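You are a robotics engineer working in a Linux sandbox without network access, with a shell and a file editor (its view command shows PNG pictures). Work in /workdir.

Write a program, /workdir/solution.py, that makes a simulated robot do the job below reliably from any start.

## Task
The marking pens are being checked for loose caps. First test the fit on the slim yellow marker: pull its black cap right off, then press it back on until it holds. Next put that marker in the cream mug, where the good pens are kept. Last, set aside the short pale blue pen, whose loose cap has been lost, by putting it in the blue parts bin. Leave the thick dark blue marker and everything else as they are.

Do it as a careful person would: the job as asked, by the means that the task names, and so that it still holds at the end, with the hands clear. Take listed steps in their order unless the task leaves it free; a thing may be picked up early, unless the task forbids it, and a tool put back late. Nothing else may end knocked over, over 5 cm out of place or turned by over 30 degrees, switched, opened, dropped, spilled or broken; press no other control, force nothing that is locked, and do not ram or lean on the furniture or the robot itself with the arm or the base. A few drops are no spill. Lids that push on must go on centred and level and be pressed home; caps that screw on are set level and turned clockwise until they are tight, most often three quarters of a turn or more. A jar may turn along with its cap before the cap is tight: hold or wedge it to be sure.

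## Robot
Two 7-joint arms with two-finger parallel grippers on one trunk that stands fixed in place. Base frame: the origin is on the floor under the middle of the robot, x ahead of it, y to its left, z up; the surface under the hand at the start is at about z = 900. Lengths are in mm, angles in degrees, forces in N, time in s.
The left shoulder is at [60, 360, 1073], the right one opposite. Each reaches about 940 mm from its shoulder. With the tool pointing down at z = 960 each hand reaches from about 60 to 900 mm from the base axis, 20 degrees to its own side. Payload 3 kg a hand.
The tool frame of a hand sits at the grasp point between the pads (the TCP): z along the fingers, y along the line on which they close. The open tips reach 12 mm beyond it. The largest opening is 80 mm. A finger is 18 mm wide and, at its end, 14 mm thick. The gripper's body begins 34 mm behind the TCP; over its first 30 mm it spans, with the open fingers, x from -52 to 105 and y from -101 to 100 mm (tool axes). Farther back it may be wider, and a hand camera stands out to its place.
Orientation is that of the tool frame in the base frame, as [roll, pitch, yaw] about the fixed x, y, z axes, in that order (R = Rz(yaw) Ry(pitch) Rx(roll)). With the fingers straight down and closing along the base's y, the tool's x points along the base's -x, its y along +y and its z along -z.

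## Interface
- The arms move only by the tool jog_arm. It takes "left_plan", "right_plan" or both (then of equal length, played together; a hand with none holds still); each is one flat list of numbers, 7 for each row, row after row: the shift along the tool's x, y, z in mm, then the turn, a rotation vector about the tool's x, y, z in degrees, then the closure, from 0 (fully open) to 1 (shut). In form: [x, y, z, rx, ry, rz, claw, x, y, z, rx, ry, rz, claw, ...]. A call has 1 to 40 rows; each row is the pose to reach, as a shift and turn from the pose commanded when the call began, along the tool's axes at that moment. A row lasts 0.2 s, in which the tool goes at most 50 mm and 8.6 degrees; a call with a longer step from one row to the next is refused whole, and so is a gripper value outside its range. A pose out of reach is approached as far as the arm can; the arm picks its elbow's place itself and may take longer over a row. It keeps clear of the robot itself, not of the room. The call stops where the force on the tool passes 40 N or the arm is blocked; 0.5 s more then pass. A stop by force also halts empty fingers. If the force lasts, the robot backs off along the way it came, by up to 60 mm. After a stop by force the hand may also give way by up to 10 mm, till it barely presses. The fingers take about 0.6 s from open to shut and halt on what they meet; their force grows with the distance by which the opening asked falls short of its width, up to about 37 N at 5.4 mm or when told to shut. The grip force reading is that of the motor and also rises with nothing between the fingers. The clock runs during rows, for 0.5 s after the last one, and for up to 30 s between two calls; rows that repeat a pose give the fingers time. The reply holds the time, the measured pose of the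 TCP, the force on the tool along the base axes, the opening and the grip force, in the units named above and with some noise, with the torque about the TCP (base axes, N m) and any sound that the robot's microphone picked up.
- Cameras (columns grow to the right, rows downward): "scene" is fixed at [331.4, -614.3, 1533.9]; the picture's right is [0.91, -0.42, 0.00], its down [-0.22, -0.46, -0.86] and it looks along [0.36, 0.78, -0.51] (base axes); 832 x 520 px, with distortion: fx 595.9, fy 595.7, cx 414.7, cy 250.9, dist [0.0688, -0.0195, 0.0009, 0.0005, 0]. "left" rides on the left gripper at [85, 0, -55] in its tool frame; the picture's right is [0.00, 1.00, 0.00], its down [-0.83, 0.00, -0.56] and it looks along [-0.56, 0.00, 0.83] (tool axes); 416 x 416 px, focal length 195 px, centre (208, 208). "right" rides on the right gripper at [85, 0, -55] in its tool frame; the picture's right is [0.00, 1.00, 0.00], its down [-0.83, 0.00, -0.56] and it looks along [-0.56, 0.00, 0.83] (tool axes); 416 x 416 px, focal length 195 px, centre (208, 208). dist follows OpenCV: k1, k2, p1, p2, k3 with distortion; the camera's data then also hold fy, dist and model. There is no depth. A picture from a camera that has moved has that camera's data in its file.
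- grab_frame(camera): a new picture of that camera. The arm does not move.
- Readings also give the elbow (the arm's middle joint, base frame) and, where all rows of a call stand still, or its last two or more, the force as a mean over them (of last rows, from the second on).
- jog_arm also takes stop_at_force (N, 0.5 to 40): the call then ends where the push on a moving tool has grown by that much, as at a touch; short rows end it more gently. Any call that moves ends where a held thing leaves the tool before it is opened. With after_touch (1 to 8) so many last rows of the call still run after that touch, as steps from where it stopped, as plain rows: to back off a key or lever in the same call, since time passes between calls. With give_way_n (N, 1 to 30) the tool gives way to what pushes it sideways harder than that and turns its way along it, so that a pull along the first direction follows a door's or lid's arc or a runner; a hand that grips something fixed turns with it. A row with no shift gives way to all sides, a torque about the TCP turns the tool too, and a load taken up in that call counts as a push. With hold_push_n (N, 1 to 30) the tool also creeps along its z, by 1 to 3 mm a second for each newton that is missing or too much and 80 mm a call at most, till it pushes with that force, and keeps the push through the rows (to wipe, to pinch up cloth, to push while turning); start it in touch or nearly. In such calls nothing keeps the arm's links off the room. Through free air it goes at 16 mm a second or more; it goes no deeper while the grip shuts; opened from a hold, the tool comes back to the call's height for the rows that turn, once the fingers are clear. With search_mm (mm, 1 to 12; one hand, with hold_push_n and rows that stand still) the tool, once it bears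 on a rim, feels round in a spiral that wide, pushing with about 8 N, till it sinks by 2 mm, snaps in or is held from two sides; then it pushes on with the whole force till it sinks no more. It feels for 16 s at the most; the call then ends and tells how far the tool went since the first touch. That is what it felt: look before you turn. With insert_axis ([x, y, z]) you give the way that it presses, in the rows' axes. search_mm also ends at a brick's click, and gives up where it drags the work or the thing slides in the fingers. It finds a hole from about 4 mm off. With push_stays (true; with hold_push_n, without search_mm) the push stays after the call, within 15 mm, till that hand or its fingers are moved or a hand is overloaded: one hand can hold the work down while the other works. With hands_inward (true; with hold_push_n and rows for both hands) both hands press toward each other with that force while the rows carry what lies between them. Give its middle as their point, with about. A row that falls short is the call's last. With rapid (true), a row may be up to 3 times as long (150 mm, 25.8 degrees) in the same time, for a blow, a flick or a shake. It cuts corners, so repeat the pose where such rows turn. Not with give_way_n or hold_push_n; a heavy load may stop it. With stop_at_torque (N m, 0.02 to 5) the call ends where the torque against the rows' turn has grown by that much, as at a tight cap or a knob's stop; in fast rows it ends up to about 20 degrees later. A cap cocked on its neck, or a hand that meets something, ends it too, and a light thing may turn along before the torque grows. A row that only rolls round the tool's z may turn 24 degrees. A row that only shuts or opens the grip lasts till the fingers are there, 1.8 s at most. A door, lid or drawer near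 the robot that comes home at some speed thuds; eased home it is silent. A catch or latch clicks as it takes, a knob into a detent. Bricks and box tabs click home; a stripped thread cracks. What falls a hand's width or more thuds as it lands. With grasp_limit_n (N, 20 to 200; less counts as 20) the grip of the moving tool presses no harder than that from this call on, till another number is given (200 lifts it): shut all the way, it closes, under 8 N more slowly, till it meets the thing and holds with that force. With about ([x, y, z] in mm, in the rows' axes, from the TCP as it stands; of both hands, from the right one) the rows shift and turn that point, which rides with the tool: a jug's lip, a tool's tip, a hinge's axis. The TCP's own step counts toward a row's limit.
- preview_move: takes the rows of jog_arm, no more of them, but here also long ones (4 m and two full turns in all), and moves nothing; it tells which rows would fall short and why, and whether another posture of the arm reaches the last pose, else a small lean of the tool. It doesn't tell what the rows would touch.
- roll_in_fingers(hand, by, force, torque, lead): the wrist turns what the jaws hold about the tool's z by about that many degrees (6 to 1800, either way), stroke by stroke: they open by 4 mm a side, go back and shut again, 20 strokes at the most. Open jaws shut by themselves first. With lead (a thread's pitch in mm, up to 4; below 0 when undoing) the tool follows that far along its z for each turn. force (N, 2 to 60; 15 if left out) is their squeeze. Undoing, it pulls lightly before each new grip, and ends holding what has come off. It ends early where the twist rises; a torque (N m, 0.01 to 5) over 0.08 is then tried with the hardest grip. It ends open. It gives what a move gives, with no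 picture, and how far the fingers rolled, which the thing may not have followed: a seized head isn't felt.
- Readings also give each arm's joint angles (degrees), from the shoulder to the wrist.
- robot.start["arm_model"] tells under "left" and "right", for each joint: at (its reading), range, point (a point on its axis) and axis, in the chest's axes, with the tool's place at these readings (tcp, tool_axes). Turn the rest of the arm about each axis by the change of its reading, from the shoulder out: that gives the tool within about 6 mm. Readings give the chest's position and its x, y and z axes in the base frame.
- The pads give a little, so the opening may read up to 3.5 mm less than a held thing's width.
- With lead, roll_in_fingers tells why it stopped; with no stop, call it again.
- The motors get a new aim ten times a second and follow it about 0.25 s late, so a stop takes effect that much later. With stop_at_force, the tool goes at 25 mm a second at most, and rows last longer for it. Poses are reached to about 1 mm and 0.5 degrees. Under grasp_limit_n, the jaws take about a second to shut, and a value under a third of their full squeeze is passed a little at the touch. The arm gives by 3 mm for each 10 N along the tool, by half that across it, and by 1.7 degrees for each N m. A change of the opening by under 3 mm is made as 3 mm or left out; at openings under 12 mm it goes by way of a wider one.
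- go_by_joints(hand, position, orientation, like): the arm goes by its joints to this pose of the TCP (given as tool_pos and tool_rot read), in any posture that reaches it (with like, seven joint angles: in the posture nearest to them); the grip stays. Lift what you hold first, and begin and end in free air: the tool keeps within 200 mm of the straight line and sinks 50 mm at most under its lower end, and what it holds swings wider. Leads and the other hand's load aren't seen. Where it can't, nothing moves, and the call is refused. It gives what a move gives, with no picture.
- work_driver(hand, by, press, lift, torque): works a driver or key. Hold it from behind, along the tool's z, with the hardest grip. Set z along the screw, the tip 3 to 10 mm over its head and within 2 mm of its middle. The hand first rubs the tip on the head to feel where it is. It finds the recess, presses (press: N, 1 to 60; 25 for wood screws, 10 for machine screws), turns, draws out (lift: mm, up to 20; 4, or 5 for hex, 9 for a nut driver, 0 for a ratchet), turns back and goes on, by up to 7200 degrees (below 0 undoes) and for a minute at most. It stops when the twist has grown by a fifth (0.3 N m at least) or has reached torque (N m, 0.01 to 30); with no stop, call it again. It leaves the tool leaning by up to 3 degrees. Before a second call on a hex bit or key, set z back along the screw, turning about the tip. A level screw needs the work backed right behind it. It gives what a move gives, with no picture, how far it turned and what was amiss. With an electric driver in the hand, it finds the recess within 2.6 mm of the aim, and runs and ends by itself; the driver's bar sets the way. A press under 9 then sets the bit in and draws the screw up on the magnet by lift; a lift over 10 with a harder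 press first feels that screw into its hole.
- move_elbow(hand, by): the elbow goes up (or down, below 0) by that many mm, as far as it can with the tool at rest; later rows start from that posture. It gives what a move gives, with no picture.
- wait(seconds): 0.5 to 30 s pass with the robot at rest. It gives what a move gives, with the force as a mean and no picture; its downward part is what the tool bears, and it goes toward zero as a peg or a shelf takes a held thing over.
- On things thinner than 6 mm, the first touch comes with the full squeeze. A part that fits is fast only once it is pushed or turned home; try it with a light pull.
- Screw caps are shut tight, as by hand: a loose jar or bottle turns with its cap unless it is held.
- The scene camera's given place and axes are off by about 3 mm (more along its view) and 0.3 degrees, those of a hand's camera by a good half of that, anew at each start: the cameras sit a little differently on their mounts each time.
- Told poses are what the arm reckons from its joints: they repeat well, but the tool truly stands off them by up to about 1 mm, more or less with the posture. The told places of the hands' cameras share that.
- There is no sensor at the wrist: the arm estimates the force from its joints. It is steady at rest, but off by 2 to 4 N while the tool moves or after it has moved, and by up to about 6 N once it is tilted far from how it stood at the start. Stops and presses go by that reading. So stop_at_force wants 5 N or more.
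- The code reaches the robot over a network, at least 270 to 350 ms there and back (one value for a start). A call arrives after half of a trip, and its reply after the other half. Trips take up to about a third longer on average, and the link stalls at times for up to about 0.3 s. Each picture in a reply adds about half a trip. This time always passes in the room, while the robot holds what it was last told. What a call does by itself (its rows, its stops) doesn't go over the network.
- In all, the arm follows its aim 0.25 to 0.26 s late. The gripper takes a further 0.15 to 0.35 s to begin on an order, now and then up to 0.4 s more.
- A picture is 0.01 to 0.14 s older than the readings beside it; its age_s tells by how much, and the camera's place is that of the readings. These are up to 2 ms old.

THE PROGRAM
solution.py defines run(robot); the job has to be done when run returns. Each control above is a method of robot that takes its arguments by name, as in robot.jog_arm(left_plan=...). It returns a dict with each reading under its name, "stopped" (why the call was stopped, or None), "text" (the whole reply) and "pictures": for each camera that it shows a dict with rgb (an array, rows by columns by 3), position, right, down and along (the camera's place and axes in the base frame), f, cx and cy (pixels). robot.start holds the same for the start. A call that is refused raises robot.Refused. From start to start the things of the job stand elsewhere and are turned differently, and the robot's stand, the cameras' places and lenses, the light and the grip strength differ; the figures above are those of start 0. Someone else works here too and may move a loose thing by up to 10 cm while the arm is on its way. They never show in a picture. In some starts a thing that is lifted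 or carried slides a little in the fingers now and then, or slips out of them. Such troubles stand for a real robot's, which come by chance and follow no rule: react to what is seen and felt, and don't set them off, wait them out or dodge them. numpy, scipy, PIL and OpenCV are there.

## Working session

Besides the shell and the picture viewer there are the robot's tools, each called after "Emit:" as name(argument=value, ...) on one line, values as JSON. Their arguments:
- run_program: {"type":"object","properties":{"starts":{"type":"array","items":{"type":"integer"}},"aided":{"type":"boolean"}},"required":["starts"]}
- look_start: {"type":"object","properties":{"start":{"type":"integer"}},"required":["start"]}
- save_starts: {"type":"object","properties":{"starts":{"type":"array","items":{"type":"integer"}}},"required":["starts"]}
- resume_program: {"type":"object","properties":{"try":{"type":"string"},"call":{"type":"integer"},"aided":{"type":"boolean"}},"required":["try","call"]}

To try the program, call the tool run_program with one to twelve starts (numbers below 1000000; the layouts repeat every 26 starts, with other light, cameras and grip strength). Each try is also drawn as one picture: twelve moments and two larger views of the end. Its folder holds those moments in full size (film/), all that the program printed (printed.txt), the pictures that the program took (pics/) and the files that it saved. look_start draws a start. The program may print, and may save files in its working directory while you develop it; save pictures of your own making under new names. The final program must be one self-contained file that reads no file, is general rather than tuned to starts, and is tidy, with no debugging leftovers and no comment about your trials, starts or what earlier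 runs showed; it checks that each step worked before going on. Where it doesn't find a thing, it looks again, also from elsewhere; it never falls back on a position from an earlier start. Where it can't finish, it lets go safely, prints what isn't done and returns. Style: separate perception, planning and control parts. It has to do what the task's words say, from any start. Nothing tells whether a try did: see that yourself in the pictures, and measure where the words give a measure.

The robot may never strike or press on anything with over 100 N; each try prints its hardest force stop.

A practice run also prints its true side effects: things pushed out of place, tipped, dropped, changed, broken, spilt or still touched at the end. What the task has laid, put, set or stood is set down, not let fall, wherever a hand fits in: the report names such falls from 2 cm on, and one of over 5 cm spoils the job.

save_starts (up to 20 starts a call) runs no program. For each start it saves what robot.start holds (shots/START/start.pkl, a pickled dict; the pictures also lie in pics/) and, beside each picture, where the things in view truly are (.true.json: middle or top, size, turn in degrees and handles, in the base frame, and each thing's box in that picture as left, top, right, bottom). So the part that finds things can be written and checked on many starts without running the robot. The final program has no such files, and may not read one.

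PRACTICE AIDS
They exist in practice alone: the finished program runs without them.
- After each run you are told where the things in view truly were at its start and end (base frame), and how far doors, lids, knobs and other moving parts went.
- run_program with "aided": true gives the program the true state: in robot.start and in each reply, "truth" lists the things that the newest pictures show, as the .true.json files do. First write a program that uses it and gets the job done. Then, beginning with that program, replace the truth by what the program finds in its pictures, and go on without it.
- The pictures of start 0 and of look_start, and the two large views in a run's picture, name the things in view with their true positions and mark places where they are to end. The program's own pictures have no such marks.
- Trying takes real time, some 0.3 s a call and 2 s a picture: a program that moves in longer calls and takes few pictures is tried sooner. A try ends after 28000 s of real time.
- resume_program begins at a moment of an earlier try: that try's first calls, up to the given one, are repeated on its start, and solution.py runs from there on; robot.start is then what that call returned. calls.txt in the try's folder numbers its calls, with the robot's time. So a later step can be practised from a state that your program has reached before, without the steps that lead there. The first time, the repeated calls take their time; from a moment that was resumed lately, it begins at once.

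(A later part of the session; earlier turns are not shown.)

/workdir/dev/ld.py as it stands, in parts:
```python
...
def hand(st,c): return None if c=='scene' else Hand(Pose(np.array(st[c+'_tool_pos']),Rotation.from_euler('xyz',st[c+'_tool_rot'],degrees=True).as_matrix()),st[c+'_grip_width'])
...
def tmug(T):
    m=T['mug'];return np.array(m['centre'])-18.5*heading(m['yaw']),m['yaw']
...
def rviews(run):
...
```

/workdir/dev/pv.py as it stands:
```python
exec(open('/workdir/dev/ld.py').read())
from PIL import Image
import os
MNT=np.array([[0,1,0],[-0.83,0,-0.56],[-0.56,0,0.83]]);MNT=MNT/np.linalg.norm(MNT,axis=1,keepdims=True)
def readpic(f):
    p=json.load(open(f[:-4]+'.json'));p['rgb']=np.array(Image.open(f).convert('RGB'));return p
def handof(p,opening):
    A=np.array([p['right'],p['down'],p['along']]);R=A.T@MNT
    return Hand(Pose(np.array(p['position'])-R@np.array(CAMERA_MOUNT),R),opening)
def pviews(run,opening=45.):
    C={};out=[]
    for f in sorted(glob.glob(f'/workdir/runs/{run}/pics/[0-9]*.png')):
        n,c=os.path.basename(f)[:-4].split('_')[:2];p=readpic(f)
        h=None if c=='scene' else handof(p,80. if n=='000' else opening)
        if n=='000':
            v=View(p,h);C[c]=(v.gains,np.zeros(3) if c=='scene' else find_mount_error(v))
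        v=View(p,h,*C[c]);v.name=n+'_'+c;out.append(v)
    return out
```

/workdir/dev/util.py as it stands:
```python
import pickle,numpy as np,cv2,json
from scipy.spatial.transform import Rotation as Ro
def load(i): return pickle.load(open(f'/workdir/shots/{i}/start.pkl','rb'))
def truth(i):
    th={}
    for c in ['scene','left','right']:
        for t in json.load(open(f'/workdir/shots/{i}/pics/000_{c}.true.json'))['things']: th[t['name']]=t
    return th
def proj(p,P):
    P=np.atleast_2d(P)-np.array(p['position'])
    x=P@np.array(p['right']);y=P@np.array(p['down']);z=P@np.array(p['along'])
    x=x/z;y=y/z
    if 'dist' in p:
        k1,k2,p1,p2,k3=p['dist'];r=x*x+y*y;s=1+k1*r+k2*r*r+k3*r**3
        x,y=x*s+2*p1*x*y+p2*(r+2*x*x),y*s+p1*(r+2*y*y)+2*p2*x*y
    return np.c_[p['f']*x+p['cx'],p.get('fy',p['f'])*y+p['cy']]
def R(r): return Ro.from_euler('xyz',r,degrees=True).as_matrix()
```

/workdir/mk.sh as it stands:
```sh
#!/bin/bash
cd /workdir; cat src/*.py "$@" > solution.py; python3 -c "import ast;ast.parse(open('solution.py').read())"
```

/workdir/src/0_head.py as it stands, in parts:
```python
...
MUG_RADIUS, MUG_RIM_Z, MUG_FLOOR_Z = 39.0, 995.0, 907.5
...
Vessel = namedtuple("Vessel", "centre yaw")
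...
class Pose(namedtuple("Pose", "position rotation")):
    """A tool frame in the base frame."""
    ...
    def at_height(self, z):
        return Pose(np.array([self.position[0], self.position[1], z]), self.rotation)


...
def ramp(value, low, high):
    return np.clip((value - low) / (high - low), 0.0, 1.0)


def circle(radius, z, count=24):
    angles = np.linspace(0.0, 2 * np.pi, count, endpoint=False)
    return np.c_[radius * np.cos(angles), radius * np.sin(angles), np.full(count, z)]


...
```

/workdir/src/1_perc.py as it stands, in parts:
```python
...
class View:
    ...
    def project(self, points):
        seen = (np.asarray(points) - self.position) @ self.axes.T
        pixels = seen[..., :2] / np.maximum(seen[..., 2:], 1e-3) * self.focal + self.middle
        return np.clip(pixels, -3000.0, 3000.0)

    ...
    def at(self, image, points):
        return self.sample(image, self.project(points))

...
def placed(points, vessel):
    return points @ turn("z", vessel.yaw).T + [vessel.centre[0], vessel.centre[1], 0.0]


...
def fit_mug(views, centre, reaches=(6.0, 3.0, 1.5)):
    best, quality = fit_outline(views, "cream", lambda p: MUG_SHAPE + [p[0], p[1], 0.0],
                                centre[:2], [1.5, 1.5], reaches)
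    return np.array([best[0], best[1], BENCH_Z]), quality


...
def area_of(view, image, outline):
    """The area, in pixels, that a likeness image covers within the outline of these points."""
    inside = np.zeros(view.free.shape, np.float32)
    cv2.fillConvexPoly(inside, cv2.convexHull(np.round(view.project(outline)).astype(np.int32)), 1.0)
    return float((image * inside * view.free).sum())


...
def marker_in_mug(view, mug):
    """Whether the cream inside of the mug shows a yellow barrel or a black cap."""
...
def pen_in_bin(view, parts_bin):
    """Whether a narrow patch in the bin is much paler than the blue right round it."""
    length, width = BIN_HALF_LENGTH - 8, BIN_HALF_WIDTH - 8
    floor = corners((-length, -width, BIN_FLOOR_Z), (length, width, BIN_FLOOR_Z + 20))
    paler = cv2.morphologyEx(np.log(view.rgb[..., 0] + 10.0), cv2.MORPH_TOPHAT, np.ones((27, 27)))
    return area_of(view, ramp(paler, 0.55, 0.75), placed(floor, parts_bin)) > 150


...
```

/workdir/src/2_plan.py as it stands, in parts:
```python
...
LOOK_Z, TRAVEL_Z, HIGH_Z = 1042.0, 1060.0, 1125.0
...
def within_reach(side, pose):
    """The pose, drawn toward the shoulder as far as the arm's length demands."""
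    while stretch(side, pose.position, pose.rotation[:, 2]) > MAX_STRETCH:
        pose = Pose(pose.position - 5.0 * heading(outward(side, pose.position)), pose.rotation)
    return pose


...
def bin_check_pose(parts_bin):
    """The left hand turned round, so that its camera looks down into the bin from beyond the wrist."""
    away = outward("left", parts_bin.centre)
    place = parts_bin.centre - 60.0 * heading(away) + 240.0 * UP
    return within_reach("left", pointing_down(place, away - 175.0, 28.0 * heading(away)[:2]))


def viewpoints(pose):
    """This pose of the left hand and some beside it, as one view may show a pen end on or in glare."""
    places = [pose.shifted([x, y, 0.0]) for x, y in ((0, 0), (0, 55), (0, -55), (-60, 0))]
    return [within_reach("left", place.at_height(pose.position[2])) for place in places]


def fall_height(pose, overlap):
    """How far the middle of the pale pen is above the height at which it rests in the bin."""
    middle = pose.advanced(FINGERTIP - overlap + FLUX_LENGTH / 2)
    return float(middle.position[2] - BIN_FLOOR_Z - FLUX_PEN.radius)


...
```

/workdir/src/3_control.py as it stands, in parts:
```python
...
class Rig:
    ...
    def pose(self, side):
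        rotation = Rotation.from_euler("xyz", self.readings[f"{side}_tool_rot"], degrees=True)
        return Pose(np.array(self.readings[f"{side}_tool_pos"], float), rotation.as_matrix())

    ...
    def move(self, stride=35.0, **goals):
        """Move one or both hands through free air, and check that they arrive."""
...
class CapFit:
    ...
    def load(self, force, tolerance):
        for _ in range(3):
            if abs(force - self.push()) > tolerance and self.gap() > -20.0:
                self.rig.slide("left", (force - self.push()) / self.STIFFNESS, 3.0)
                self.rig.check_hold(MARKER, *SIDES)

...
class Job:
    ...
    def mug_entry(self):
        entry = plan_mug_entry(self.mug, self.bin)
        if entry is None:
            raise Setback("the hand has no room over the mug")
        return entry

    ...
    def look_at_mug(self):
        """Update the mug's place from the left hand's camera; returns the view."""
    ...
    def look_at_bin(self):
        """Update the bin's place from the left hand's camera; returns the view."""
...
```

```bash
cd /workdir && python3 - <<'E'
p='src/2_plan.py';s=open(p).read()
a=s.index('def viewpoints');b=s.index('def fall_height')
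s=s[:a]+'''def viewpoints(pose):
    """This pose of the left hand and two to its right, as one view may show a pen end on or in glare."""
    return [within_reach("left", Pose(pose.position - [0.0, shift, 0.0], pose.rotation))
            for shift in (0.0, 45.0, 90.0)]


'''+s[b:]
open(p,'w').write(s)
E
python3 - <<'E'
import json,glob,collections
o=collections.defaultdict(set)
for f in glob.glob('/workdir/shots/*/pics/*.true.json'):
    i=int(f.split('/')[3])
    for t in json.load(open(f))['things']:
        if 'fan' in t['name'] or 'spray' in t['name']:
            o[i%26].add((t['name'],json.dumps({k:v for k,v in t.items() if k in('centre','top','yaw','handle','middle')})))
for k in sorted(o): print(k,sorted(o[k]))
E
ls runs | awk -F'start' '{n=$2%26; if(n==21||n==15) print $0}' | tail -8
```

```text
0 [('desk fan vanes', '{"centre": [837.0, 664.0, 1165.0]}'), ('spray bottle trigger', '{"centre": [933.0, 460.0, 1125.0]}')]
1 [('desk fan vanes', '{"centre": [787.0, 664.0, 1165.0]}'), ('spray bottle', '{"centre": [920.0, 460.0, 1035.0], "yaw": 0.0}'), ('spray bottle trigger', '{"centre": [883.0, 460.0, 1125.0]}')]
2 [('desk fan vanes', '{"centre": [787.0, 664.0, 1165.0]}'), ('spray bottle', '{"centre": [920.0, 460.0, 1035.0], "yaw": 0.0}'), ('spray bottle trigger', '{"centre": [883.0, 460.0, 1125.0]}')]
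3 [('desk fan', '{"centre": [824.0, 632.0, 1099.0], "yaw": -65.0}'), ('desk fan speed dial', '{"centre": [761.0, 602.0, 947.0]}'), ('desk fan vanes', '{"centre": [787.0, 614.0, 1165.0]}'), ('spray bottle', '{"centre": [920.0, 410.0, 1035.0], "yaw": 0.0}'), ('spray bottle trigger', '{"centre": [883.0, 410.0, 1125.0]}')]
4 [('desk fan vanes', '{"centre": [787.0, 614.0, 1165.0]}'), ('spray bottle trigger', '{"centre": [883.0, 410.0, 1125.0]}')]
5 [('desk fan vanes', '{"centre": [787.0, 714.0, 1165.0]}'), ('spray bottle', '{"centre": [920.0, 510.0, 1035.0], "yaw": 0.0}'), ('spray bottle trigger', '{"centre": [883.0, 510.0, 1125.0]}')]
6 [('desk fan vanes', '{"centre": [787.0, 664.0, 1165.0]}'), ('spray bottle', '{"centre": [920.0, 460.0, 1035.0], "yaw": 0.0}'), ('spray bottle trigger', '{"centre": [883.0, 460.0, 1125.0]}')]
7 [('desk fan vanes', '{"centre": [837.0, 664.0, 1165.0]}'), ('spray bottle trigger', '{"centre": [933.0, 460.0, 1125.0]}')]
8 [('spray bottle trigger', '{"centre": [933.0, 410.0, 1125.0]}')]
9 [('desk fan vanes', '{"centre": [837.0, 614.0, 1165.0]}'), ('spray bottle trigger', '{"centre": [933.0, 410.0, 1125.0]}')]
10 [('spray bottle trigger', '{"centre": [933.0, 510.0, 1125.0]}')]
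11 [('desk fan vanes', '{"centre": [787.0, 614.0, 1165.0]}'), ('spray bottle', '{"centre": [920.0, 410.0, 1035.0], "yaw": 0.0}'), ('spray bottle trigger', '{"centre": [883.0, 410.0, 1125.0]}')]
12 [('spray bottle trigger', '{"centre": [933.0, 460.0, 1125.0]}')]
13 [('spray bottle trigger', '{"centre": [933.0, 460.0, 1125.0]}')]
14 [('desk fan vanes', '{"centre": [837.0, 664.0, 1165.0]}'), ('spray bottle trigger', '{"centre": [933.0, 460.0, 1125.0]}')]
16 [('spray bottle trigger', '{"centre": [933.0, 510.0, 1125.0]}')]
17 [('desk fan vanes', '{"centre": [787.0, 614.0, 1165.0]}'), ('spray bottle', '{"centre": [920.0, 410.0, 1035.0], "yaw": 0.0}'), ('spray bottle trigger', '{"centre": [883.0, 410.0, 1125.0]}')]
18 [('desk fan vanes', '{"centre": [787.0, 714.0, 1165.0]}'), ('spray bottle trigger', '{"centre": [883.0, 510.0, 1125.0]}')]
19 [('desk fan vanes', '{"centre": [837.0, 614.0, 1165.0]}'), ('spray bottle trigger', '{"centre": [933.0, 410.0, 1125.0]}')]
20 [('spray bottle trigger', '{"centre": [933.0, 510.0, 1125.0]}')]
22 [('desk fan vanes', '{"centre": [787.0, 714.0, 1165.0]}'), ('spray bottle trigger', '{"centre": [883.0, 510.0, 1125.0]}')]
23 [('spray bottle trigger', '{"centre": [933.0, 460.0, 1125.0]}')]
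24 [('desk fan vanes', '{"centre": [837.0, 664.0, 1165.0]}'), ('spray bottle trigger', '{"centre": [933.0, 460.0, 1125.0]}')]
25 [('desk fan vanes', '{"centre": [787.0, 664.0, 1165.0]}'), ('spray bottle trigger', '{"centre": [883.0, 460.0, 1125.0]}')]
023_start15
035_start119
039_start125
042_start21
044_start145
044_start151
052_start151
054_start717
```

```bash
cd /workdir && cat > dev/x13.py <<'E'
def EXTRA(spy):
    G = globals(); f = G['area_of']; last = []
    def g(*a):
        r = f(*a); last.append(round(r)); return r
    G['area_of'] = g
    def probe(job, what, tag):
        last.clear()
        if what == 'mug':
            for p in viewpoints(job.mug_entry().at_height(HIGH_Z)):
                job.rig.move(left=p); marker_in_mug(job.look_at_mug(), job.mug)
        else:
            for p in viewpoints(bin_check_pose(job.bin)):
                job.rig.move(left=p); pen_in_bin(job.look_at_bin(), job.bin)
        print(what, tag, last)
    def before(name, what):
        h = getattr(Job, name); n = []
        def k(job):
            if not n: n.append(1); probe(job, what, 'empty')
            h(job); probe(job, what, 'full')
        setattr(Job, name, k)
    before('deal_with_marker', 'mug'); before('deal_with_pen', 'bin')
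E
./mk.sh dev/wrap.py dev/x13.py
```

```text
(no output)
```

Emit:
run_program(starts=[154,109,151,606,624,717,738,672,145,152,156,163], aided=true)

```text
start 154: the program ran to its end; ended at 224 s after 109 calls; force stops 0; side effects: none; picture: runs/056_start154/film.png
truly, at the start (base frame, mm): bullet marker middle [660.0, 18.0, 908.0], turned -90.0 degrees; mug middle [626.0, 379.0, 947.0], turned 141.0 degrees; flux pen middle [582.0, -129.0, 910.0], turned -67.0 degrees; parts bin middle [887.0, 69.0, 962.0], turned 0.0 degrees; paint marker cap middle [605.0, 273.0, 912.0], turned -136.0 degrees; kitchen scale tare button middle [714.0, -235.0, 919.0], slid to -0.0 (shut 0.0, open 2.0); paint marker middle [567.0, 249.0, 912.0], turned -91.0 degrees; aluminium block middle [660.0, -340.0, 915.0], turned -90.0 degrees; kitchen scale middle [800.0, -180.0, 909.0], turned -90.0 degrees; spray bottle trigger middle [933.0, 460.0, 1125.0], turned to -0.0 degrees (shut 0.0, open 20.0); desk fan vanes middle [837.0, 664.0, 1165.0], turned to 0.0 degrees (shut 0.0, open 180.0); sponge middle [800.0, 430.0, 916.0]; guide rail middle [630.0, 600.0, 907.0], turned -90.0 degrees; bullet marker cap middle [692.0, 33.0, 908.0], turned -134.0 degrees
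truly, at the end (base frame, mm): bullet marker middle [642.0, 370.0, 951.0], turned 135.0 degrees; mug middle [626.0, 379.0, 947.0], turned 141.0 degrees; flux pen middle [908.0, 83.0, 914.0], turned -55.0 degrees; parts bin middle [887.0, 69.0, 962.0], turned 0.0 degrees; bullet marker cap middle [642.0, 370.0, 986.0], turned 135.0 degrees; paint marker middle [567.0, 249.0, 912.0], turned -91.0 degrees; paint marker cap middle [605.0, 273.0, 912.0], turned -136.0 degrees
truly, parts that move: kitchen scale tare button slides from 0 (shut) to 2 (open) mm: -0 at the start, -0 to -0 on the way, -0 at the end; spray bottle trigger turns from 0 (shut) to 20 (open) degrees: -0 at the start, -0 to -0 on the way, -0 at the end; desk fan vanes turns from 0 (shut) to 180 (open) degrees: 0 at the start, 0 to 0 on the way, 0 at the end; desk fan speed dial turns from 0 (shut) to 120 (open) degrees: 0 at the start, 0 to 0 on the way, 0 at the end
mug empty [16, 1, 32]
mug full [390, 410, 625]
bin empty [10, 6, 0]
bin full [482, 462, 460]
The job is done.
time 223.7 pics 29

start 109: the program ran to its end; ended at 204 s after 107 calls; force stops 0; side effects: none; picture: runs/056_start109/film.png
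truly, at the start (base frame, mm): bullet marker middle [610.0, 68.0, 908.0], turned -90.0 degrees; mug middle [646.0, 186.0, 947.0], turned 82.0 degrees; flux pen middle [532.0, -79.0, 910.0], turned -67.0 degrees; parts bin middle [852.0, 80.0, 962.0], turned -97.0 degrees; kitchen scale tare button middle [664.0, -185.0, 919.0], slid to -0.0 (shut 0.0, open 2.0); aluminium block middle [610.0, -290.0, 915.0], turned -90.0 degrees; paint marker middle [517.0, 299.0, 912.0], turned -91.0 degrees; paint marker cap middle [555.0, 323.0, 912.0], turned -136.0 degrees; kitchen scale middle [750.0, -130.0, 909.0], turned -90.0 degrees; bullet marker cap middle [642.0, 83.0, 908.0], turned -134.0 degrees
truly, at the end (base frame, mm): bullet marker middle [640.0, 167.0, 951.0], turned 134.0 degrees; mug middle [646.0, 186.0, 947.0], turned 82.0 degrees; flux pen middle [906.0, 91.0, 914.0], turned -71.0 degrees; parts bin middle [852.0, 80.0, 962.0], turned -97.0 degrees; bullet marker cap middle [640.0, 167.0, 986.0], turned 134.0 degrees; paint marker middle [517.0, 299.0, 912.0], turned -91.0 degrees; paint marker cap middle [555.0, 323.0, 912.0], turned -136.0 degrees; aluminium block middle [610.0, -290.0, 915.0], turned -90.0 degrees
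truly, parts that move: kitchen scale tare button slides from 0 (shut) to 2 (open) mm: -0 at the start, -0 to -0 on the way, -0 at the end
mug empty [6, 0, 31]
mug full [444, 560, 738]
bin empty [6, 15, 3]
bin full [539, 556, 522]
The job is done.
time 203.3 pics 29

start 151: the program ran to its end; ended at 218 s after 110 calls; force stops 0; side effects: none; picture: runs/056_start151/film.png
truly, at the start (base frame, mm): bullet marker middle [710.0, 68.0, 908.0], turned -90.0 degrees; mug middle [694.0, 440.0, 947.0], turned -116.0 degrees; flux pen middle [632.0, -79.0, 910.0], turned -67.0 degrees; parts bin middle [902.0, 100.0, 962.0], turned 2.0 degrees; paint marker middle [617.0, 299.0, 912.0], turned -91.0 degrees; paint marker cap middle [655.0, 323.0, 912.0], turned -136.0 degrees
truly, at the end (base frame, mm): bullet marker middle [702.0, 460.0, 951.0], turned 135.0 degrees; mug middle [694.0, 440.0, 947.0], turned -116.0 degrees; flux pen middle [872.0, 54.0, 914.0], turned 35.0 degrees; parts bin middle [902.0, 100.0, 962.0], turned 2.0 degrees; paint marker middle [617.0, 299.0, 912.0], turned -91.0 degrees; bullet marker cap middle [702.0, 460.0, 986.0], turned 135.0 degrees; paint marker cap middle [655.0, 323.0, 912.0], turned -136.0 degrees
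truly, parts that move: spray bottle trigger turns from 0 (shut) to 20 (open) degrees: -0 at the start, -0 to -0 on the way, -0 at the end; desk fan vanes turns from 0 (shut) to 180 (open) degrees: 0 at the start, 0 to 0 on the way, 0 at the end; desk fan speed dial turns from 0 (shut) to 120 (open) degrees: 0 at the start, 0 to 0 on the way, 0 at the end; kitchen scale tare button slides from 0 (shut) to 2 (open) mm: -0 at the start, -0 to -0 on the way, -0 at the end
mug empty [15, 6, 9]
mug full [361, 373, 661]
bin empty [19, 14, 0]
bin full [504, 444, 420]
The job is done.
time 218.0 pics 30

start 606: the program ran to its end; ended at 355 s after 163 calls; force stops 0; side effects: flux pen was let fall 3 cm into its place; picture: runs/056_start606/film.png
truly, at the start (base frame, mm): bullet marker middle [660.0, -32.0, 908.0], turned -90.0 degrees; mug middle [585.0, 372.0, 947.0], turned 153.0 degrees; flux pen middle [582.0, -179.0, 910.0], turned -67.0 degrees; parts bin middle [892.0, 54.0, 962.0], turned 91.0 degrees; paint marker cap middle [605.0, 223.0, 912.0], turned -136.0 degrees; paint marker middle [567.0, 199.0, 912.0], turned -91.0 degrees; kitchen scale tare button middle [714.0, -285.0, 919.0], slid to -0.0 (shut 0.0, open 2.0); bullet marker cap middle [692.0, -17.0, 908.0], turned -134.0 degrees; spray bottle trigger middle [933.0, 410.0, 1125.0], turned to -0.0 degrees (shut 0.0, open 20.0); kitchen scale middle [800.0, -230.0, 909.0], turned -90.0 degrees; aluminium block middle [660.0, -390.0, 915.0], turned -90.0 degrees; sanding block middle [830.0, 220.0, 915.0], turned -85.0 degrees; sponge middle [800.0, 380.0, 916.0]
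truly, at the end (base frame, mm): bullet marker middle [602.0, 366.0, 951.0], turned 135.0 degrees; mug middle [585.0, 372.0, 947.0], turned 153.0 degrees; flux pen middle [820.0, 74.0, 914.0], turned 61.0 degrees; parts bin middle [892.0, 54.0, 962.0], turned 91.0 degrees; bullet marker cap middle [602.0, 366.0, 986.0], turned 135.0 degrees; paint marker middle [567.0, 199.0, 912.0], turned -91.0 degrees; paint marker cap middle [605.0, 223.0, 912.0], turned -136.0 degrees
truly, parts that move: kitchen scale tare button slides from 0 (shut) to 2 (open) mm: -0 at the start, -0 to -0 on the way, -0 at the end; spray bottle trigger turns from 0 (shut) to 20 (open) degrees: -0 at the start, -0 to -0 on the way, -0 at the end; desk fan vanes turns from 0 (shut) to 180 (open) degrees: 0 at the start, 0 to 0 on the way, 0 at the end; desk fan speed dial turns from 0 (shut) to 120 (open) degrees: 0 at the start, 0 to 0 on the way, 0 at the end
mug empty [20, 43, 41]
mug full [456, 519, 651]
bin empty [25, 19, 8]
Setback: a move was stopped (stopped in row 14 (right hand): the held thing left the tool; the commanded pose is now the measured one).
Setback: a move was stopped (stopped in row 1 (right hand): the held thing left the tool; the commanded pose is now the measured one).
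bin full [468, 443, 383]
The job is done.
time 354.8 pics 45

start 624: the program ran to its end; ended at 219 s after 110 calls; force stops 0; side effects: none; picture: runs/056_start624/film.png
truly, at the start (base frame, mm): bullet marker middle [660.0, 18.0, 908.0], turned -90.0 degrees; mug middle [715.0, 121.0, 947.0], turned 93.0 degrees; flux pen middle [582.0, -129.0, 910.0], turned -67.0 degrees; parts bin middle [900.0, 70.0, 962.0], turned -90.0 degrees; paint marker middle [567.0, 249.0, 912.0], turned -91.0 degrees; paint marker cap middle [605.0, 273.0, 912.0], turned -136.0 degrees; bullet marker cap middle [692.0, 33.0, 908.0], turned -134.0 degrees; sanding block middle [830.0, 270.0, 915.0], turned -85.0 degrees; spray bottle trigger middle [933.0, 460.0, 1125.0], turned to -0.0 degrees (shut 0.0, open 20.0); kitchen scale tare button middle [714.0, -235.0, 919.0], slid to -0.0 (shut 0.0, open 2.0)
truly, at the end (base frame, mm): bullet marker middle [713.0, 100.0, 951.0], turned 149.0 degrees; mug middle [715.0, 121.0, 947.0], turned 93.0 degrees; flux pen middle [876.0, 104.0, 914.0], turned -131.0 degrees; parts bin middle [900.0, 70.0, 962.0], turned -90.0 degrees; paint marker middle [567.0, 249.0, 912.0], turned -91.0 degrees; paint marker cap middle [605.0, 273.0, 912.0], turned -136.0 degrees; bullet marker cap middle [713.0, 100.0, 986.0], turned 149.0 degrees
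truly, parts that move: spray bottle trigger turns from 0 (shut) to 20 (open) degrees: -0 at the start, -0 to -0 on the way, -0 at the end; kitchen scale tare button slides from 0 (shut) to 2 (open) mm: -0 at the start, -0 to -0 on the way, -0 at the end
mug empty [0, 0, 4]
mug full [379, 429, 536]
bin empty [56, 64, 65]
bin full [431, 457, 450]
The job is done.
time 218.9 pics 29

start 717: the program ran to its end; ended at 343 s after 169 calls; force stops 0; side effects: flux pen was let fall 3 cm into its place; picture: runs/056_start717/film.png
truly, at the start (base frame, mm): bullet marker middle [710.0, 18.0, 908.0], turned -90.0 degrees; mug middle [694.0, 387.0, 947.0], turned 116.0 degrees; flux pen middle [632.0, -129.0, 910.0], turned -67.0 degrees; parts bin middle [937.0, 70.0, 962.0], turned 75.0 degrees; kitchen scale tare button middle [764.0, -235.0, 919.0], slid to -0.0 (shut 0.0, open 2.0); paint marker middle [617.0, 249.0, 912.0], turned -91.0 degrees; aluminium block middle [710.0, -340.0, 915.0], turned -90.0 degrees; paint marker cap middle [655.0, 273.0, 912.0], turned -136.0 degrees; bullet marker cap middle [742.0, 33.0, 908.0], turned -134.0 degrees; kitchen scale middle [850.0, -180.0, 909.0], turned -90.0 degrees
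truly, at the end (base frame, mm): bullet marker middle [704.0, 373.0, 951.0], turned 136.0 degrees; mug middle [694.0, 387.0, 947.0], turned 116.0 degrees; flux pen middle [873.0, 91.0, 914.0], turned 76.0 degrees; parts bin middle [937.0, 70.0, 962.0], turned 75.0 degrees; bullet marker cap middle [704.0, 373.0, 986.0], turned 136.0 degrees; paint marker middle [617.0, 249.0, 912.0], turned -91.0 degrees; paint marker cap middle [655.0, 273.0, 912.0], turned -136.0 degrees
truly, parts that move: kitchen scale tare button slides from 0 (shut) to 2 (open) mm: -0 at the start, -0 to -0 on the way, -0 at the end; spray bottle trigger turns from 0 (shut) to 20 (open) degrees: -0 at the start, -0 to -0 on the way, -0 at the end; desk fan vanes turns from 0 (shut) to 180 (open) degrees: 0 at the start, 0 to 0 on the way, 0 at the end; desk fan speed dial turns from 0 (shut) to 120 (open) degrees: 0 at the start, 0 to 0 on the way, 0 at the end; middle side bench drawer slides from 0 (shut) to 420 (open) mm: 0 at the start, 0 to 0 on the way, 0 at the end
mug empty [14, 3, 31]
mug full [373, 430, 714]
bin empty [0, 0, 0]
Setback: a move was stopped (stopped in row 5 (left hand): the held thing left the tool; the commanded pose is now the measured one).
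bin full [452, 455, 448]
The job is done.
time 343.0 pics 47

start 738: the program ran to its end; ended at 217 s after 109 calls; force stops 0; side effects: none; picture: runs/056_start738/film.png
truly, at the start (base frame, mm): bullet marker middle [660.0, 68.0, 908.0], turned -90.0 degrees; mug middle [560.0, 174.0, 947.0], turned -19.0 degrees; flux pen middle [582.0, -79.0, 910.0], turned -67.0 degrees; parts bin middle [900.0, 120.0, 962.0], turned -90.0 degrees; paint marker middle [567.0, 299.0, 912.0], turned -91.0 degrees; paint marker cap middle [605.0, 323.0, 912.0], turned -136.0 degrees; aluminium block middle [660.0, -290.0, 915.0], turned -90.0 degrees
truly, at the end (base frame, mm): mug middle [560.0, 174.0, 947.0], turned -19.0 degrees; flux pen middle [871.0, 112.0, 914.0], turned 132.0 degrees; parts bin middle [900.0, 120.0, 962.0], turned -90.0 degrees; bullet marker cap middle [544.0, 180.0, 986.0], turned 134.0 degrees; paint marker middle [567.0, 299.0, 912.0], turned -91.0 degrees; paint marker cap middle [605.0, 323.0, 912.0], turned -136.0 degrees
truly, parts that move: kitchen scale tare button slides from 0 (shut) to 2 (open) mm: -0 at the start, -0 to -0 on the way, -0 at the end
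mug empty [12, 0, 5]
mug full [409, 398, 368]
bin empty [23, 33, 7]
bin full [445, 584, 767]
The job is done.
time 216.6 pics 29

start 672: the program ran to its end; ended at 214 s after 107 calls; force stops 0; side effects: none; picture: runs/056_start672/film.png
truly, at the start (base frame, mm): bullet marker middle [610.0, 68.0, 908.0], turned -90.0 degrees; mug middle [591.0, 448.0, 947.0], turned -148.0 degrees; flux pen middle [532.0, -79.0, 910.0], turned -67.0 degrees; parts bin middle [850.0, 120.0, 962.0], turned -90.0 degrees; paint marker cap middle [555.0, 323.0, 912.0], turned -136.0 degrees; paint marker middle [517.0, 299.0, 912.0], turned -91.0 degrees; spray bottle trigger middle [883.0, 510.0, 1125.0], turned to -0.0 degrees (shut 0.0, open 20.0); kitchen scale tare button middle [664.0, -185.0, 919.0], slid to -0.0 (shut 0.0, open 2.0); sanding block middle [780.0, 320.0, 915.0], turned -85.0 degrees; sponge middle [750.0, 480.0, 916.0]; bullet marker cap middle [642.0, 83.0, 908.0], turned -134.0 degrees; kitchen scale middle [750.0, -130.0, 909.0], turned -90.0 degrees; aluminium block middle [610.0, -290.0, 915.0], turned -90.0 degrees; desk fan vanes middle [787.0, 714.0, 1165.0], turned to 0.0 degrees (shut 0.0, open 180.0)
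truly, at the end (base frame, mm): mug middle [591.0, 448.0, 947.0], turned -148.0 degrees; flux pen middle [887.0, 150.0, 914.0], turned -52.0 degrees; parts bin middle [850.0, 120.0, 962.0], turned -90.0 degrees; bullet marker cap middle [606.0, 460.0, 986.0], turned 101.0 degrees; paint marker middle [517.0, 299.0, 912.0], turned -91.0 degrees; paint marker cap middle [555.0, 323.0, 912.0], turned -136.0 degrees; aluminium block middle [610.0, -290.0, 915.0], turned -90.0 degrees
truly, parts that move: spray bottle trigger turns from 0 (shut) to 20 (open) degrees: -0 at the start, -0 to -0 on the way, -0 at the end; kitchen scale tare button slides from 0 (shut) to 2 (open) mm: -0 at the start, -0 to -0 on the way, -0 at the end; desk fan vanes turns from 0 (shut) to 180 (open) degrees: 0 at the start, 0 to 0 on the way, 0 at the end; desk fan speed dial turns from 0 (shut) to 120 (open) degrees: 0 at the start, 0 to 0 on the way, 0 at the end
mug empty [20, 3, 26]
mug full [437, 510, 700]
bin empty [37, 41, 58]
bin full [507, 544, 542]
The job is done.
time 213.9 pics 29

start 145: the program ran to its end; ended at 283 s after 128 calls; force stops 0; side effects: flux pen was let fall 4 cm into its place; picture: runs/056_start145/film.png
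truly, at the start (base frame, mm): bullet marker middle [710.0, 18.0, 908.0], turned -90.0 degrees; mug middle [694.0, 387.0, 947.0], turned 116.0 degrees; flux pen middle [632.0, -129.0, 910.0], turned -67.0 degrees; parts bin middle [937.0, 70.0, 962.0], turned 75.0 degrees; paint marker middle [617.0, 249.0, 912.0], turned -91.0 degrees; kitchen scale tare button middle [764.0, -235.0, 919.0], slid to -0.0 (shut 0.0, open 2.0); paint marker cap middle [655.0, 273.0, 912.0], turned -136.0 degrees; aluminium block middle [710.0, -340.0, 915.0], turned -90.0 degrees; bullet marker cap middle [742.0, 33.0, 908.0], turned -134.0 degrees; kitchen scale middle [850.0, -180.0, 909.0], turned -90.0 degrees
truly, at the end (base frame, mm): bullet marker middle [701.0, 372.0, 951.0], turned 135.0 degrees; mug middle [694.0, 387.0, 947.0], turned 116.0 degrees; flux pen middle [876.0, 111.0, 914.0], turned 63.0 degrees; parts bin middle [937.0, 70.0, 962.0], turned 75.0 degrees; bullet marker cap middle [701.0, 372.0, 986.0], turned 135.0 degrees; paint marker middle [617.0, 249.0, 912.0], turned -91.0 degrees; paint marker cap middle [655.0, 273.0, 912.0], turned -136.0 degrees
truly, parts that move: kitchen scale tare button slides from 0 (shut) to 2 (open) mm: -0 at the start, -0 to -0 on the way, -0 at the end; spray bottle trigger turns from 0 (shut) to 20 (open) degrees: -0 at the start, -0 to -0 on the way, -0 at the end; desk fan vanes turns from 0 (shut) to 180 (open) degrees: 0 at the start, 0 to 0 on the way, 0 at the end; desk fan speed dial turns from 0 (shut) to 120 (open) degrees: 0 at the start, 0 to 0 on the way, 0 at the end
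mug empty [20, 4, 27]
mug full [475, 488, 660]
bin empty [0, 7, 7]
bin full [426, 492, 533]
The job is done.
time 282.6 pics 39

start 152: the program ran to its end; ended at 212 s after 108 calls; force stops 0; side effects: none; picture: runs/056_start152/film.png
truly, at the start (base frame, mm): bullet marker middle [610.0, 68.0, 908.0], turned -90.0 degrees; mug middle [591.0, 448.0, 947.0], turned -148.0 degrees; flux pen middle [532.0, -79.0, 910.0], turned -67.0 degrees; parts bin middle [850.0, 120.0, 962.0], turned -90.0 degrees; kitchen scale tare button middle [664.0, -185.0, 919.0], slid to -0.0 (shut 0.0, open 2.0); bullet marker cap middle [642.0, 83.0, 908.0], turned -134.0 degrees; paint marker middle [517.0, 299.0, 912.0], turned -91.0 degrees; paint marker cap middle [555.0, 323.0, 912.0], turned -136.0 degrees; kitchen scale middle [750.0, -130.0, 909.0], turned -90.0 degrees; aluminium block middle [610.0, -290.0, 915.0], turned -90.0 degrees
truly, at the end (base frame, mm): bullet marker middle [606.0, 460.0, 951.0], turned 135.0 degrees; mug middle [591.0, 448.0, 947.0], turned -148.0 degrees; flux pen middle [892.0, 140.0, 914.0], turned -66.0 degrees; parts bin middle [850.0, 120.0, 962.0], turned -90.0 degrees; bullet marker cap middle [606.0, 460.0, 986.0], turned 134.0 degrees; paint marker middle [517.0, 299.0, 912.0], turned -91.0 degrees; paint marker cap middle [555.0, 323.0, 912.0], turned -136.0 degrees; aluminium block middle [610.0, -290.0, 915.0], turned -90.0 degrees
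truly, parts that move: kitchen scale tare button slides from 0 (shut) to 2 (open) mm: -0 at the start, -0 to -0 on the way, -0 at the end; spray bottle trigger turns from 0 (shut) to 20 (open) degrees: -0 at the start, -0 to -0 on the way, -0 at the end; desk fan vanes turns from 0 (shut) to 180 (open) degrees: 0 at the start, 0 to 0 on the way, 0 at the end; desk fan speed dial turns from 0 (shut) to 120 (open) degrees: 0 at the start, 0 to 0 on the way, 0 at the end
mug empty [17, 2, 33]
mug full [444, 554, 745]
bin empty [34, 42, 58]
bin full [516, 576, 576]
The job is done.
time 211.9 pics 29

start 156: the program ran to its end; ended at 218 s after 112 calls; force stops 0; side effects: none; picture: runs/056_start156/film.png
truly, at the start (base frame, mm): bullet marker middle [660.0, 18.0, 908.0], turned -90.0 degrees; mug middle [715.0, 121.0, 947.0], turned 93.0 degrees; flux pen middle [582.0, -129.0, 910.0], turned -67.0 degrees; parts bin middle [900.0, 70.0, 962.0], turned -90.0 degrees; aluminium block middle [660.0, -340.0, 915.0], turned -90.0 degrees; kitchen scale tare button middle [714.0, -235.0, 919.0], slid to -0.0 (shut 0.0, open 2.0); paint marker middle [567.0, 249.0, 912.0], turned -91.0 degrees
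truly, at the end (base frame, mm): bullet marker middle [704.0, 103.0, 951.0], turned 133.0 degrees; mug middle [715.0, 121.0, 947.0], turned 93.0 degrees; flux pen middle [904.0, 122.0, 914.0], turned 86.0 degrees; parts bin middle [900.0, 70.0, 962.0], turned -90.0 degrees; paint marker middle [567.0, 249.0, 912.0], turned -91.0 degrees; paint marker cap middle [605.0, 273.0, 912.0], turned -136.0 degrees; bullet marker cap middle [693.0, 107.0, 985.0], turned 133.0 degrees
truly, parts that move: kitchen scale tare button slides from 0 (shut) to 2 (open) mm: -0 at the start, -0 to -0 on the way, -0 at the end; spray bottle trigger turns from 0 (shut) to 20 (open) degrees: -0 at the start, -0 to -0 on the way, -0 at the end
mug empty [0, 1, 0]
mug full [11, 34, 200]
bin empty [35, 49, 24]
bin full [392, 424, 473]
The job is done.
time 218.3 pics 31

start 163: the program ran to its end; ended at 240 s after 107 calls; force stops 0; side effects: none; picture: runs/056_start163/film.png
truly, at the start (base frame, mm): bullet marker middle [660.0, 18.0, 908.0], turned -90.0 degrees; mug middle [654.0, 372.0, 947.0], turned 5.0 degrees; flux pen middle [582.0, -129.0, 910.0], turned -67.0 degrees; parts bin middle [875.0, 36.0, 962.0], turned 99.0 degrees; paint marker middle [567.0, 249.0, 912.0], turned -91.0 degrees; paint marker cap middle [605.0, 273.0, 912.0], turned -136.0 degrees
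truly, at the end (base frame, mm): bullet marker middle [637.0, 369.0, 951.0], turned 133.0 degrees; mug middle [654.0, 372.0, 947.0], turned 5.0 degrees; flux pen middle [952.0, 67.0, 914.0], turned -123.0 degrees; parts bin middle [875.0, 36.0, 962.0], turned 99.0 degrees; bullet marker cap middle [637.0, 369.0, 986.0], turned 134.0 degrees; paint marker middle [567.0, 249.0, 912.0], turned -91.0 degrees; paint marker cap middle [605.0, 273.0, 912.0], turned -136.0 degrees
truly, parts that move: spray bottle trigger turns from 0 (shut) to 20 (open) degrees: -0 at the start, -0 to -0 on the way, -0 at the end; desk fan vanes turns from 0 (shut) to 180 (open) degrees: 0 at the start, 0 to 0 on the way, 0 at the end; desk fan speed dial turns from 0 (shut) to 120 (open) degrees: 0 at the start, 0 to 0 on the way, 0 at the end; kitchen scale tare button slides from 0 (shut) to 2 (open) mm: -0 at the start, -0 to -0 on the way, -0 at the end
mug empty [29, 8, 22]
mug full [537, 623, 703]
bin empty [37, 23, 29]
bin full [544, 600, 650]
The job is done.
time 240.1 pics 29
```

```bash
cd /workdir && grep -n "PIC\|marker_in" runs/056_start156/log.txt | head -40; cat > dev/t63.py <<'E'
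exec(open('/workdir/dev/ld.py').read())
from PIL import Image
run=sys.argv[1]
V=rviews(run);ims=[];ims2=[]
for v in V:
    if v.hand is None or 'left' not in v.name: continue
    c=tmug(v.T)[0]*[1,1,0]+[0,0,900]
    if np.linalg.norm(v.hand.pose.position[:2]-c[:2])>100 or abs(v.hand.pose.position[2]-1125)>3: continue
    d=pickle.load(open(f'runs/{run}/{v.name}.pkl','rb'))
    c,q=fit_mug([v],c);p=v.project(c+[0,0,80]);r=60
    x,y=int(p[0])+200,int(p[1])+200
    im=np.pad(d['pic']['rgb'][:,:,:3],((200,200),(200,200),(0,0)))
    ims.append(cv2.resize(im[y-r:y+r,x-r:x+r],(280,280),interpolation=cv2.INTER_CUBIC))
    print(v.name,v.bench_level,v.gains,marker_in_mug(v,Vessel(c,0)))
while len(ims)%4: ims.append(0*ims[0])
Image.fromarray(np.vstack([np.hstack(ims[i:i+4]) for i in range(0,len(ims),4)])).save('dev/z.png')
E
python3 dev/t63.py 056_start156
```

```text
2:2 PIC p01_left 
5:4 PIC p02_left 
7:= marker_in_mug False
9:6 PIC p03_left 
11:= marker_in_mug False
13:8 PIC p04_left 
15:= marker_in_mug False
22:11 PIC p05_right 
28:15 PIC p06_right 
63:41 PIC p07_left  marker@l[3.5,0.2,37.2]t13 cap@l[11.7,0.1,2.2]t13
71:48 PIC p08_left 
73:= marker_in_mug False
75:50 PIC p09_left 
77:= marker_in_mug False
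79:52 PIC p10_left 
81:= marker_in_mug True
83:54 PIC p11_left 
85:= marker_in_mug False
87:56 PIC p12_left 
89:= marker_in_mug False
91:58 PIC p13_left 
93:= marker_in_mug True
96:61 PIC p14_left 
97:62 PIC p15_scene 
101:64 PIC p16_left 
102:65 PIC p17_scene 
106:67 PIC p18_left 
107:68 PIC p19_scene 
118:72 PIC p20_right 
124:76 PIC p21_right 
148:95 PIC p22_left  pen@l[0.3,0.4,27.5]t162
149:96 PIC p23_scene  pen@l[0.1,0.6,26.5]t162
155:101 PIC p24_left 
156:102 PIC p25_scene 
160:104 PIC p26_left 
161:105 PIC p27_scene 
165:107 PIC p28_left 
166:108 PIC p29_scene 
170:110 PIC p30_left 
171:111 PIC p31_scene 
p01_left 70.5870361328125 [1. 1. 1.] False
p02_left 83.46014404296875 [1. 1. 1.] False
p03_left 80.18875122070312 [1. 1. 1.] False
p04_left 77.9697036743164 [1. 1. 1.] False
p07_left 71.89850616455078 [1. 1. 1.] False
p08_left 79.06368255615234 [1. 1. 1.] False
p09_left 76.06841278076172 [1. 1. 1.] False
p10_left 75.88370513916016 [1. 1. 1.] True
p11_left 70.49788665771484 [1. 1. 1.] False
p12_left 78.57374572753906 [1. 1. 1.] False
p13_left 82.9076919555664 [1. 1. 1.] True
```

View /workdir/dev/z.png

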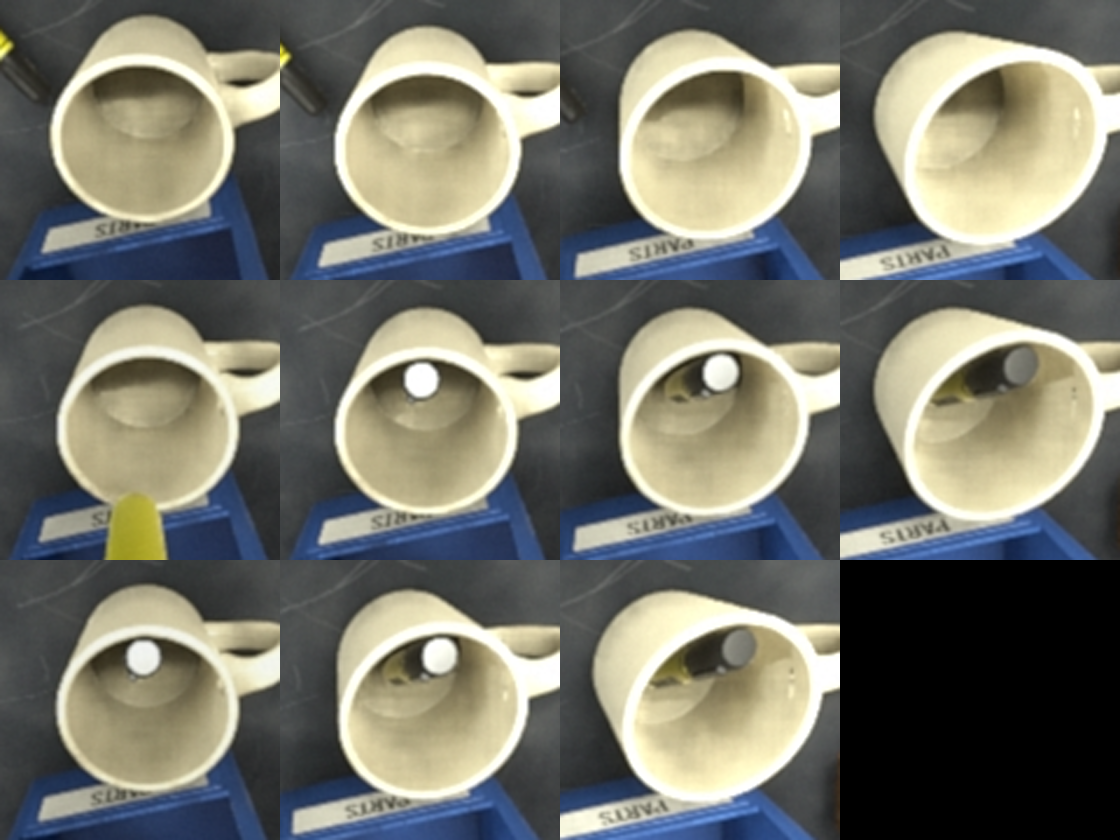

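```bash
cd /workdir && cat > dev/t64.py <<'E'
exec(open('/workdir/dev/pv.py').read())
from multiprocessing import Pool
import os
def scores(view,mug):
    red, green, blue = np.moveaxis(view.rgb / (view.value[..., None] + 4.0), 2, 0)
    tint=np.minimum(red, green) - blue
    yellow = ramp(tint, 0.4, 0.5) * ramp(green - red, -0.25, -0.15)
    dark = ramp(view.value / view.bench_level, 0.8, 0.6)
    mouth = placed(circle(MUG_RADIUS - 7, MUG_RIM_Z), mug)
    inner = placed(np.vstack([circle(r, MUG_RIM_Z) for r in (10,20,30)]), mug)
    m=np.median(view.at(tint.astype(np.float32),inner))
    unclipped=ramp((view.rgb/view.gains).max(axis=2),245,225)
    grey=ramp(tint/max(m,0.05),0.55,0.35)*unclipped
    return [area_of(view,x,mouth) for x in (np.maximum(yellow,dark),grey,np.maximum(np.maximum(yellow,dark),grey))]+[m]
def one(run):
    out=[]
    try: V=pviews(run,27.)
    except Exception as e: return out
    i=int(run.split('start')[1]);c0=tmug(truth(i%26))[0]*[1,1,0]+[0,0,900]
    for v in V:
        if 'left' not in v.name: continue
        P=v.hand.pose
        if np.linalg.norm(P.position[:2]-c0[:2])>130 or abs(P.position[2]-1125)>3 or P.rotation[2,2]>-0.99: continue
        c,q=max((fit_mug([v],s) for s in (c0,P.position)),key=lambda f:f[1])
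        if q<0.35: continue
        p=v.project(c+[0,0,80]);r=60;x,y=int(p[0])+200,int(p[1])+200
        im=np.pad(readpic(f'runs/{run}/pics/{v.name}.png')['rgb'],((200,200),(200,200),(0,0)))[y-r:y+r,x-r:x+r]
        out.append((run,v.name,scores(v,Vessel(c,0)),im))
    return out
runs=[r for r in sorted(os.listdir('runs')) if 'start' in r and int(r[:3])>=30]
with Pool(os.cpu_count()) as p: R=sum(p.map(one,runs),[])
pickle.dump(R,open('dev/mugscores.pkl','wb'))
S=np.array([r[2] for r in R]);print(len(R))
e=S[:,0]<120
print('old<120',e.sum(),'sorted new',np.sort(S[e,2])[-40:].round(),'old',np.sort(S[e,0])[-10:].round())
print('old>120',np.sort(S[~e,2])[:12].round(),'m',np.percentile(S[:,3],[0,1,50,99,100])*100)
E
nproc; time python3 dev/t64.py
```

```text
2
434
old<120 265 sorted new [ 86.  86.  87.  88.  89.  90.  91.  91.  92.  92.  92.  92.  93.  93.  94.  95.  96.  96.  96.  96.  99. 100. 100. 101. 101. 102. 103. 106. 108. 111. 111. 113. 115.
 116. 118. 118. 131. 135. 139. 206.] old [103. 106. 108. 111. 111. 113. 115. 116. 118. 118.]
old>120 [120. 120. 121. 121. 122. 123. 123. 125. 128. 132. 133. 136.] m [18.7 18.8 20.9 22.3 22.7]
real	2m35.050s
user	4m7.283s
sys	0m37.109s
```

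```bash
cd /workdir && cat > dev/t65.py <<'E'
import pickle,numpy as np,cv2
from PIL import Image
R=pickle.load(open('dev/mugscores.pkl','rb'))
R.sort(key=lambda r:r[2][2])
sel=[r for r in R if 40<r[2][2]<330]
print(len(sel))
sel=sel[::max(1,len(sel)//60)][:44]+sel[-26:]
ims=[]
for r in sel:
    im=cv2.resize(r[3],(130,130)).copy()
    cv2.putText(im,f"{r[2][0]:.0f} {r[2][1]:.0f} {r[2][2]:.0f}",(2,12),0,0.42,(255,0,0),1);ims.append(im)
while len(ims)%10: ims.append(0*ims[0])
Image.fromarray(np.vstack([np.hstack(ims[i:i+10]) for i in range(0,len(ims),10)])).save('dev/z.png')
E
python3 dev/t65.py
```

```text
115
```

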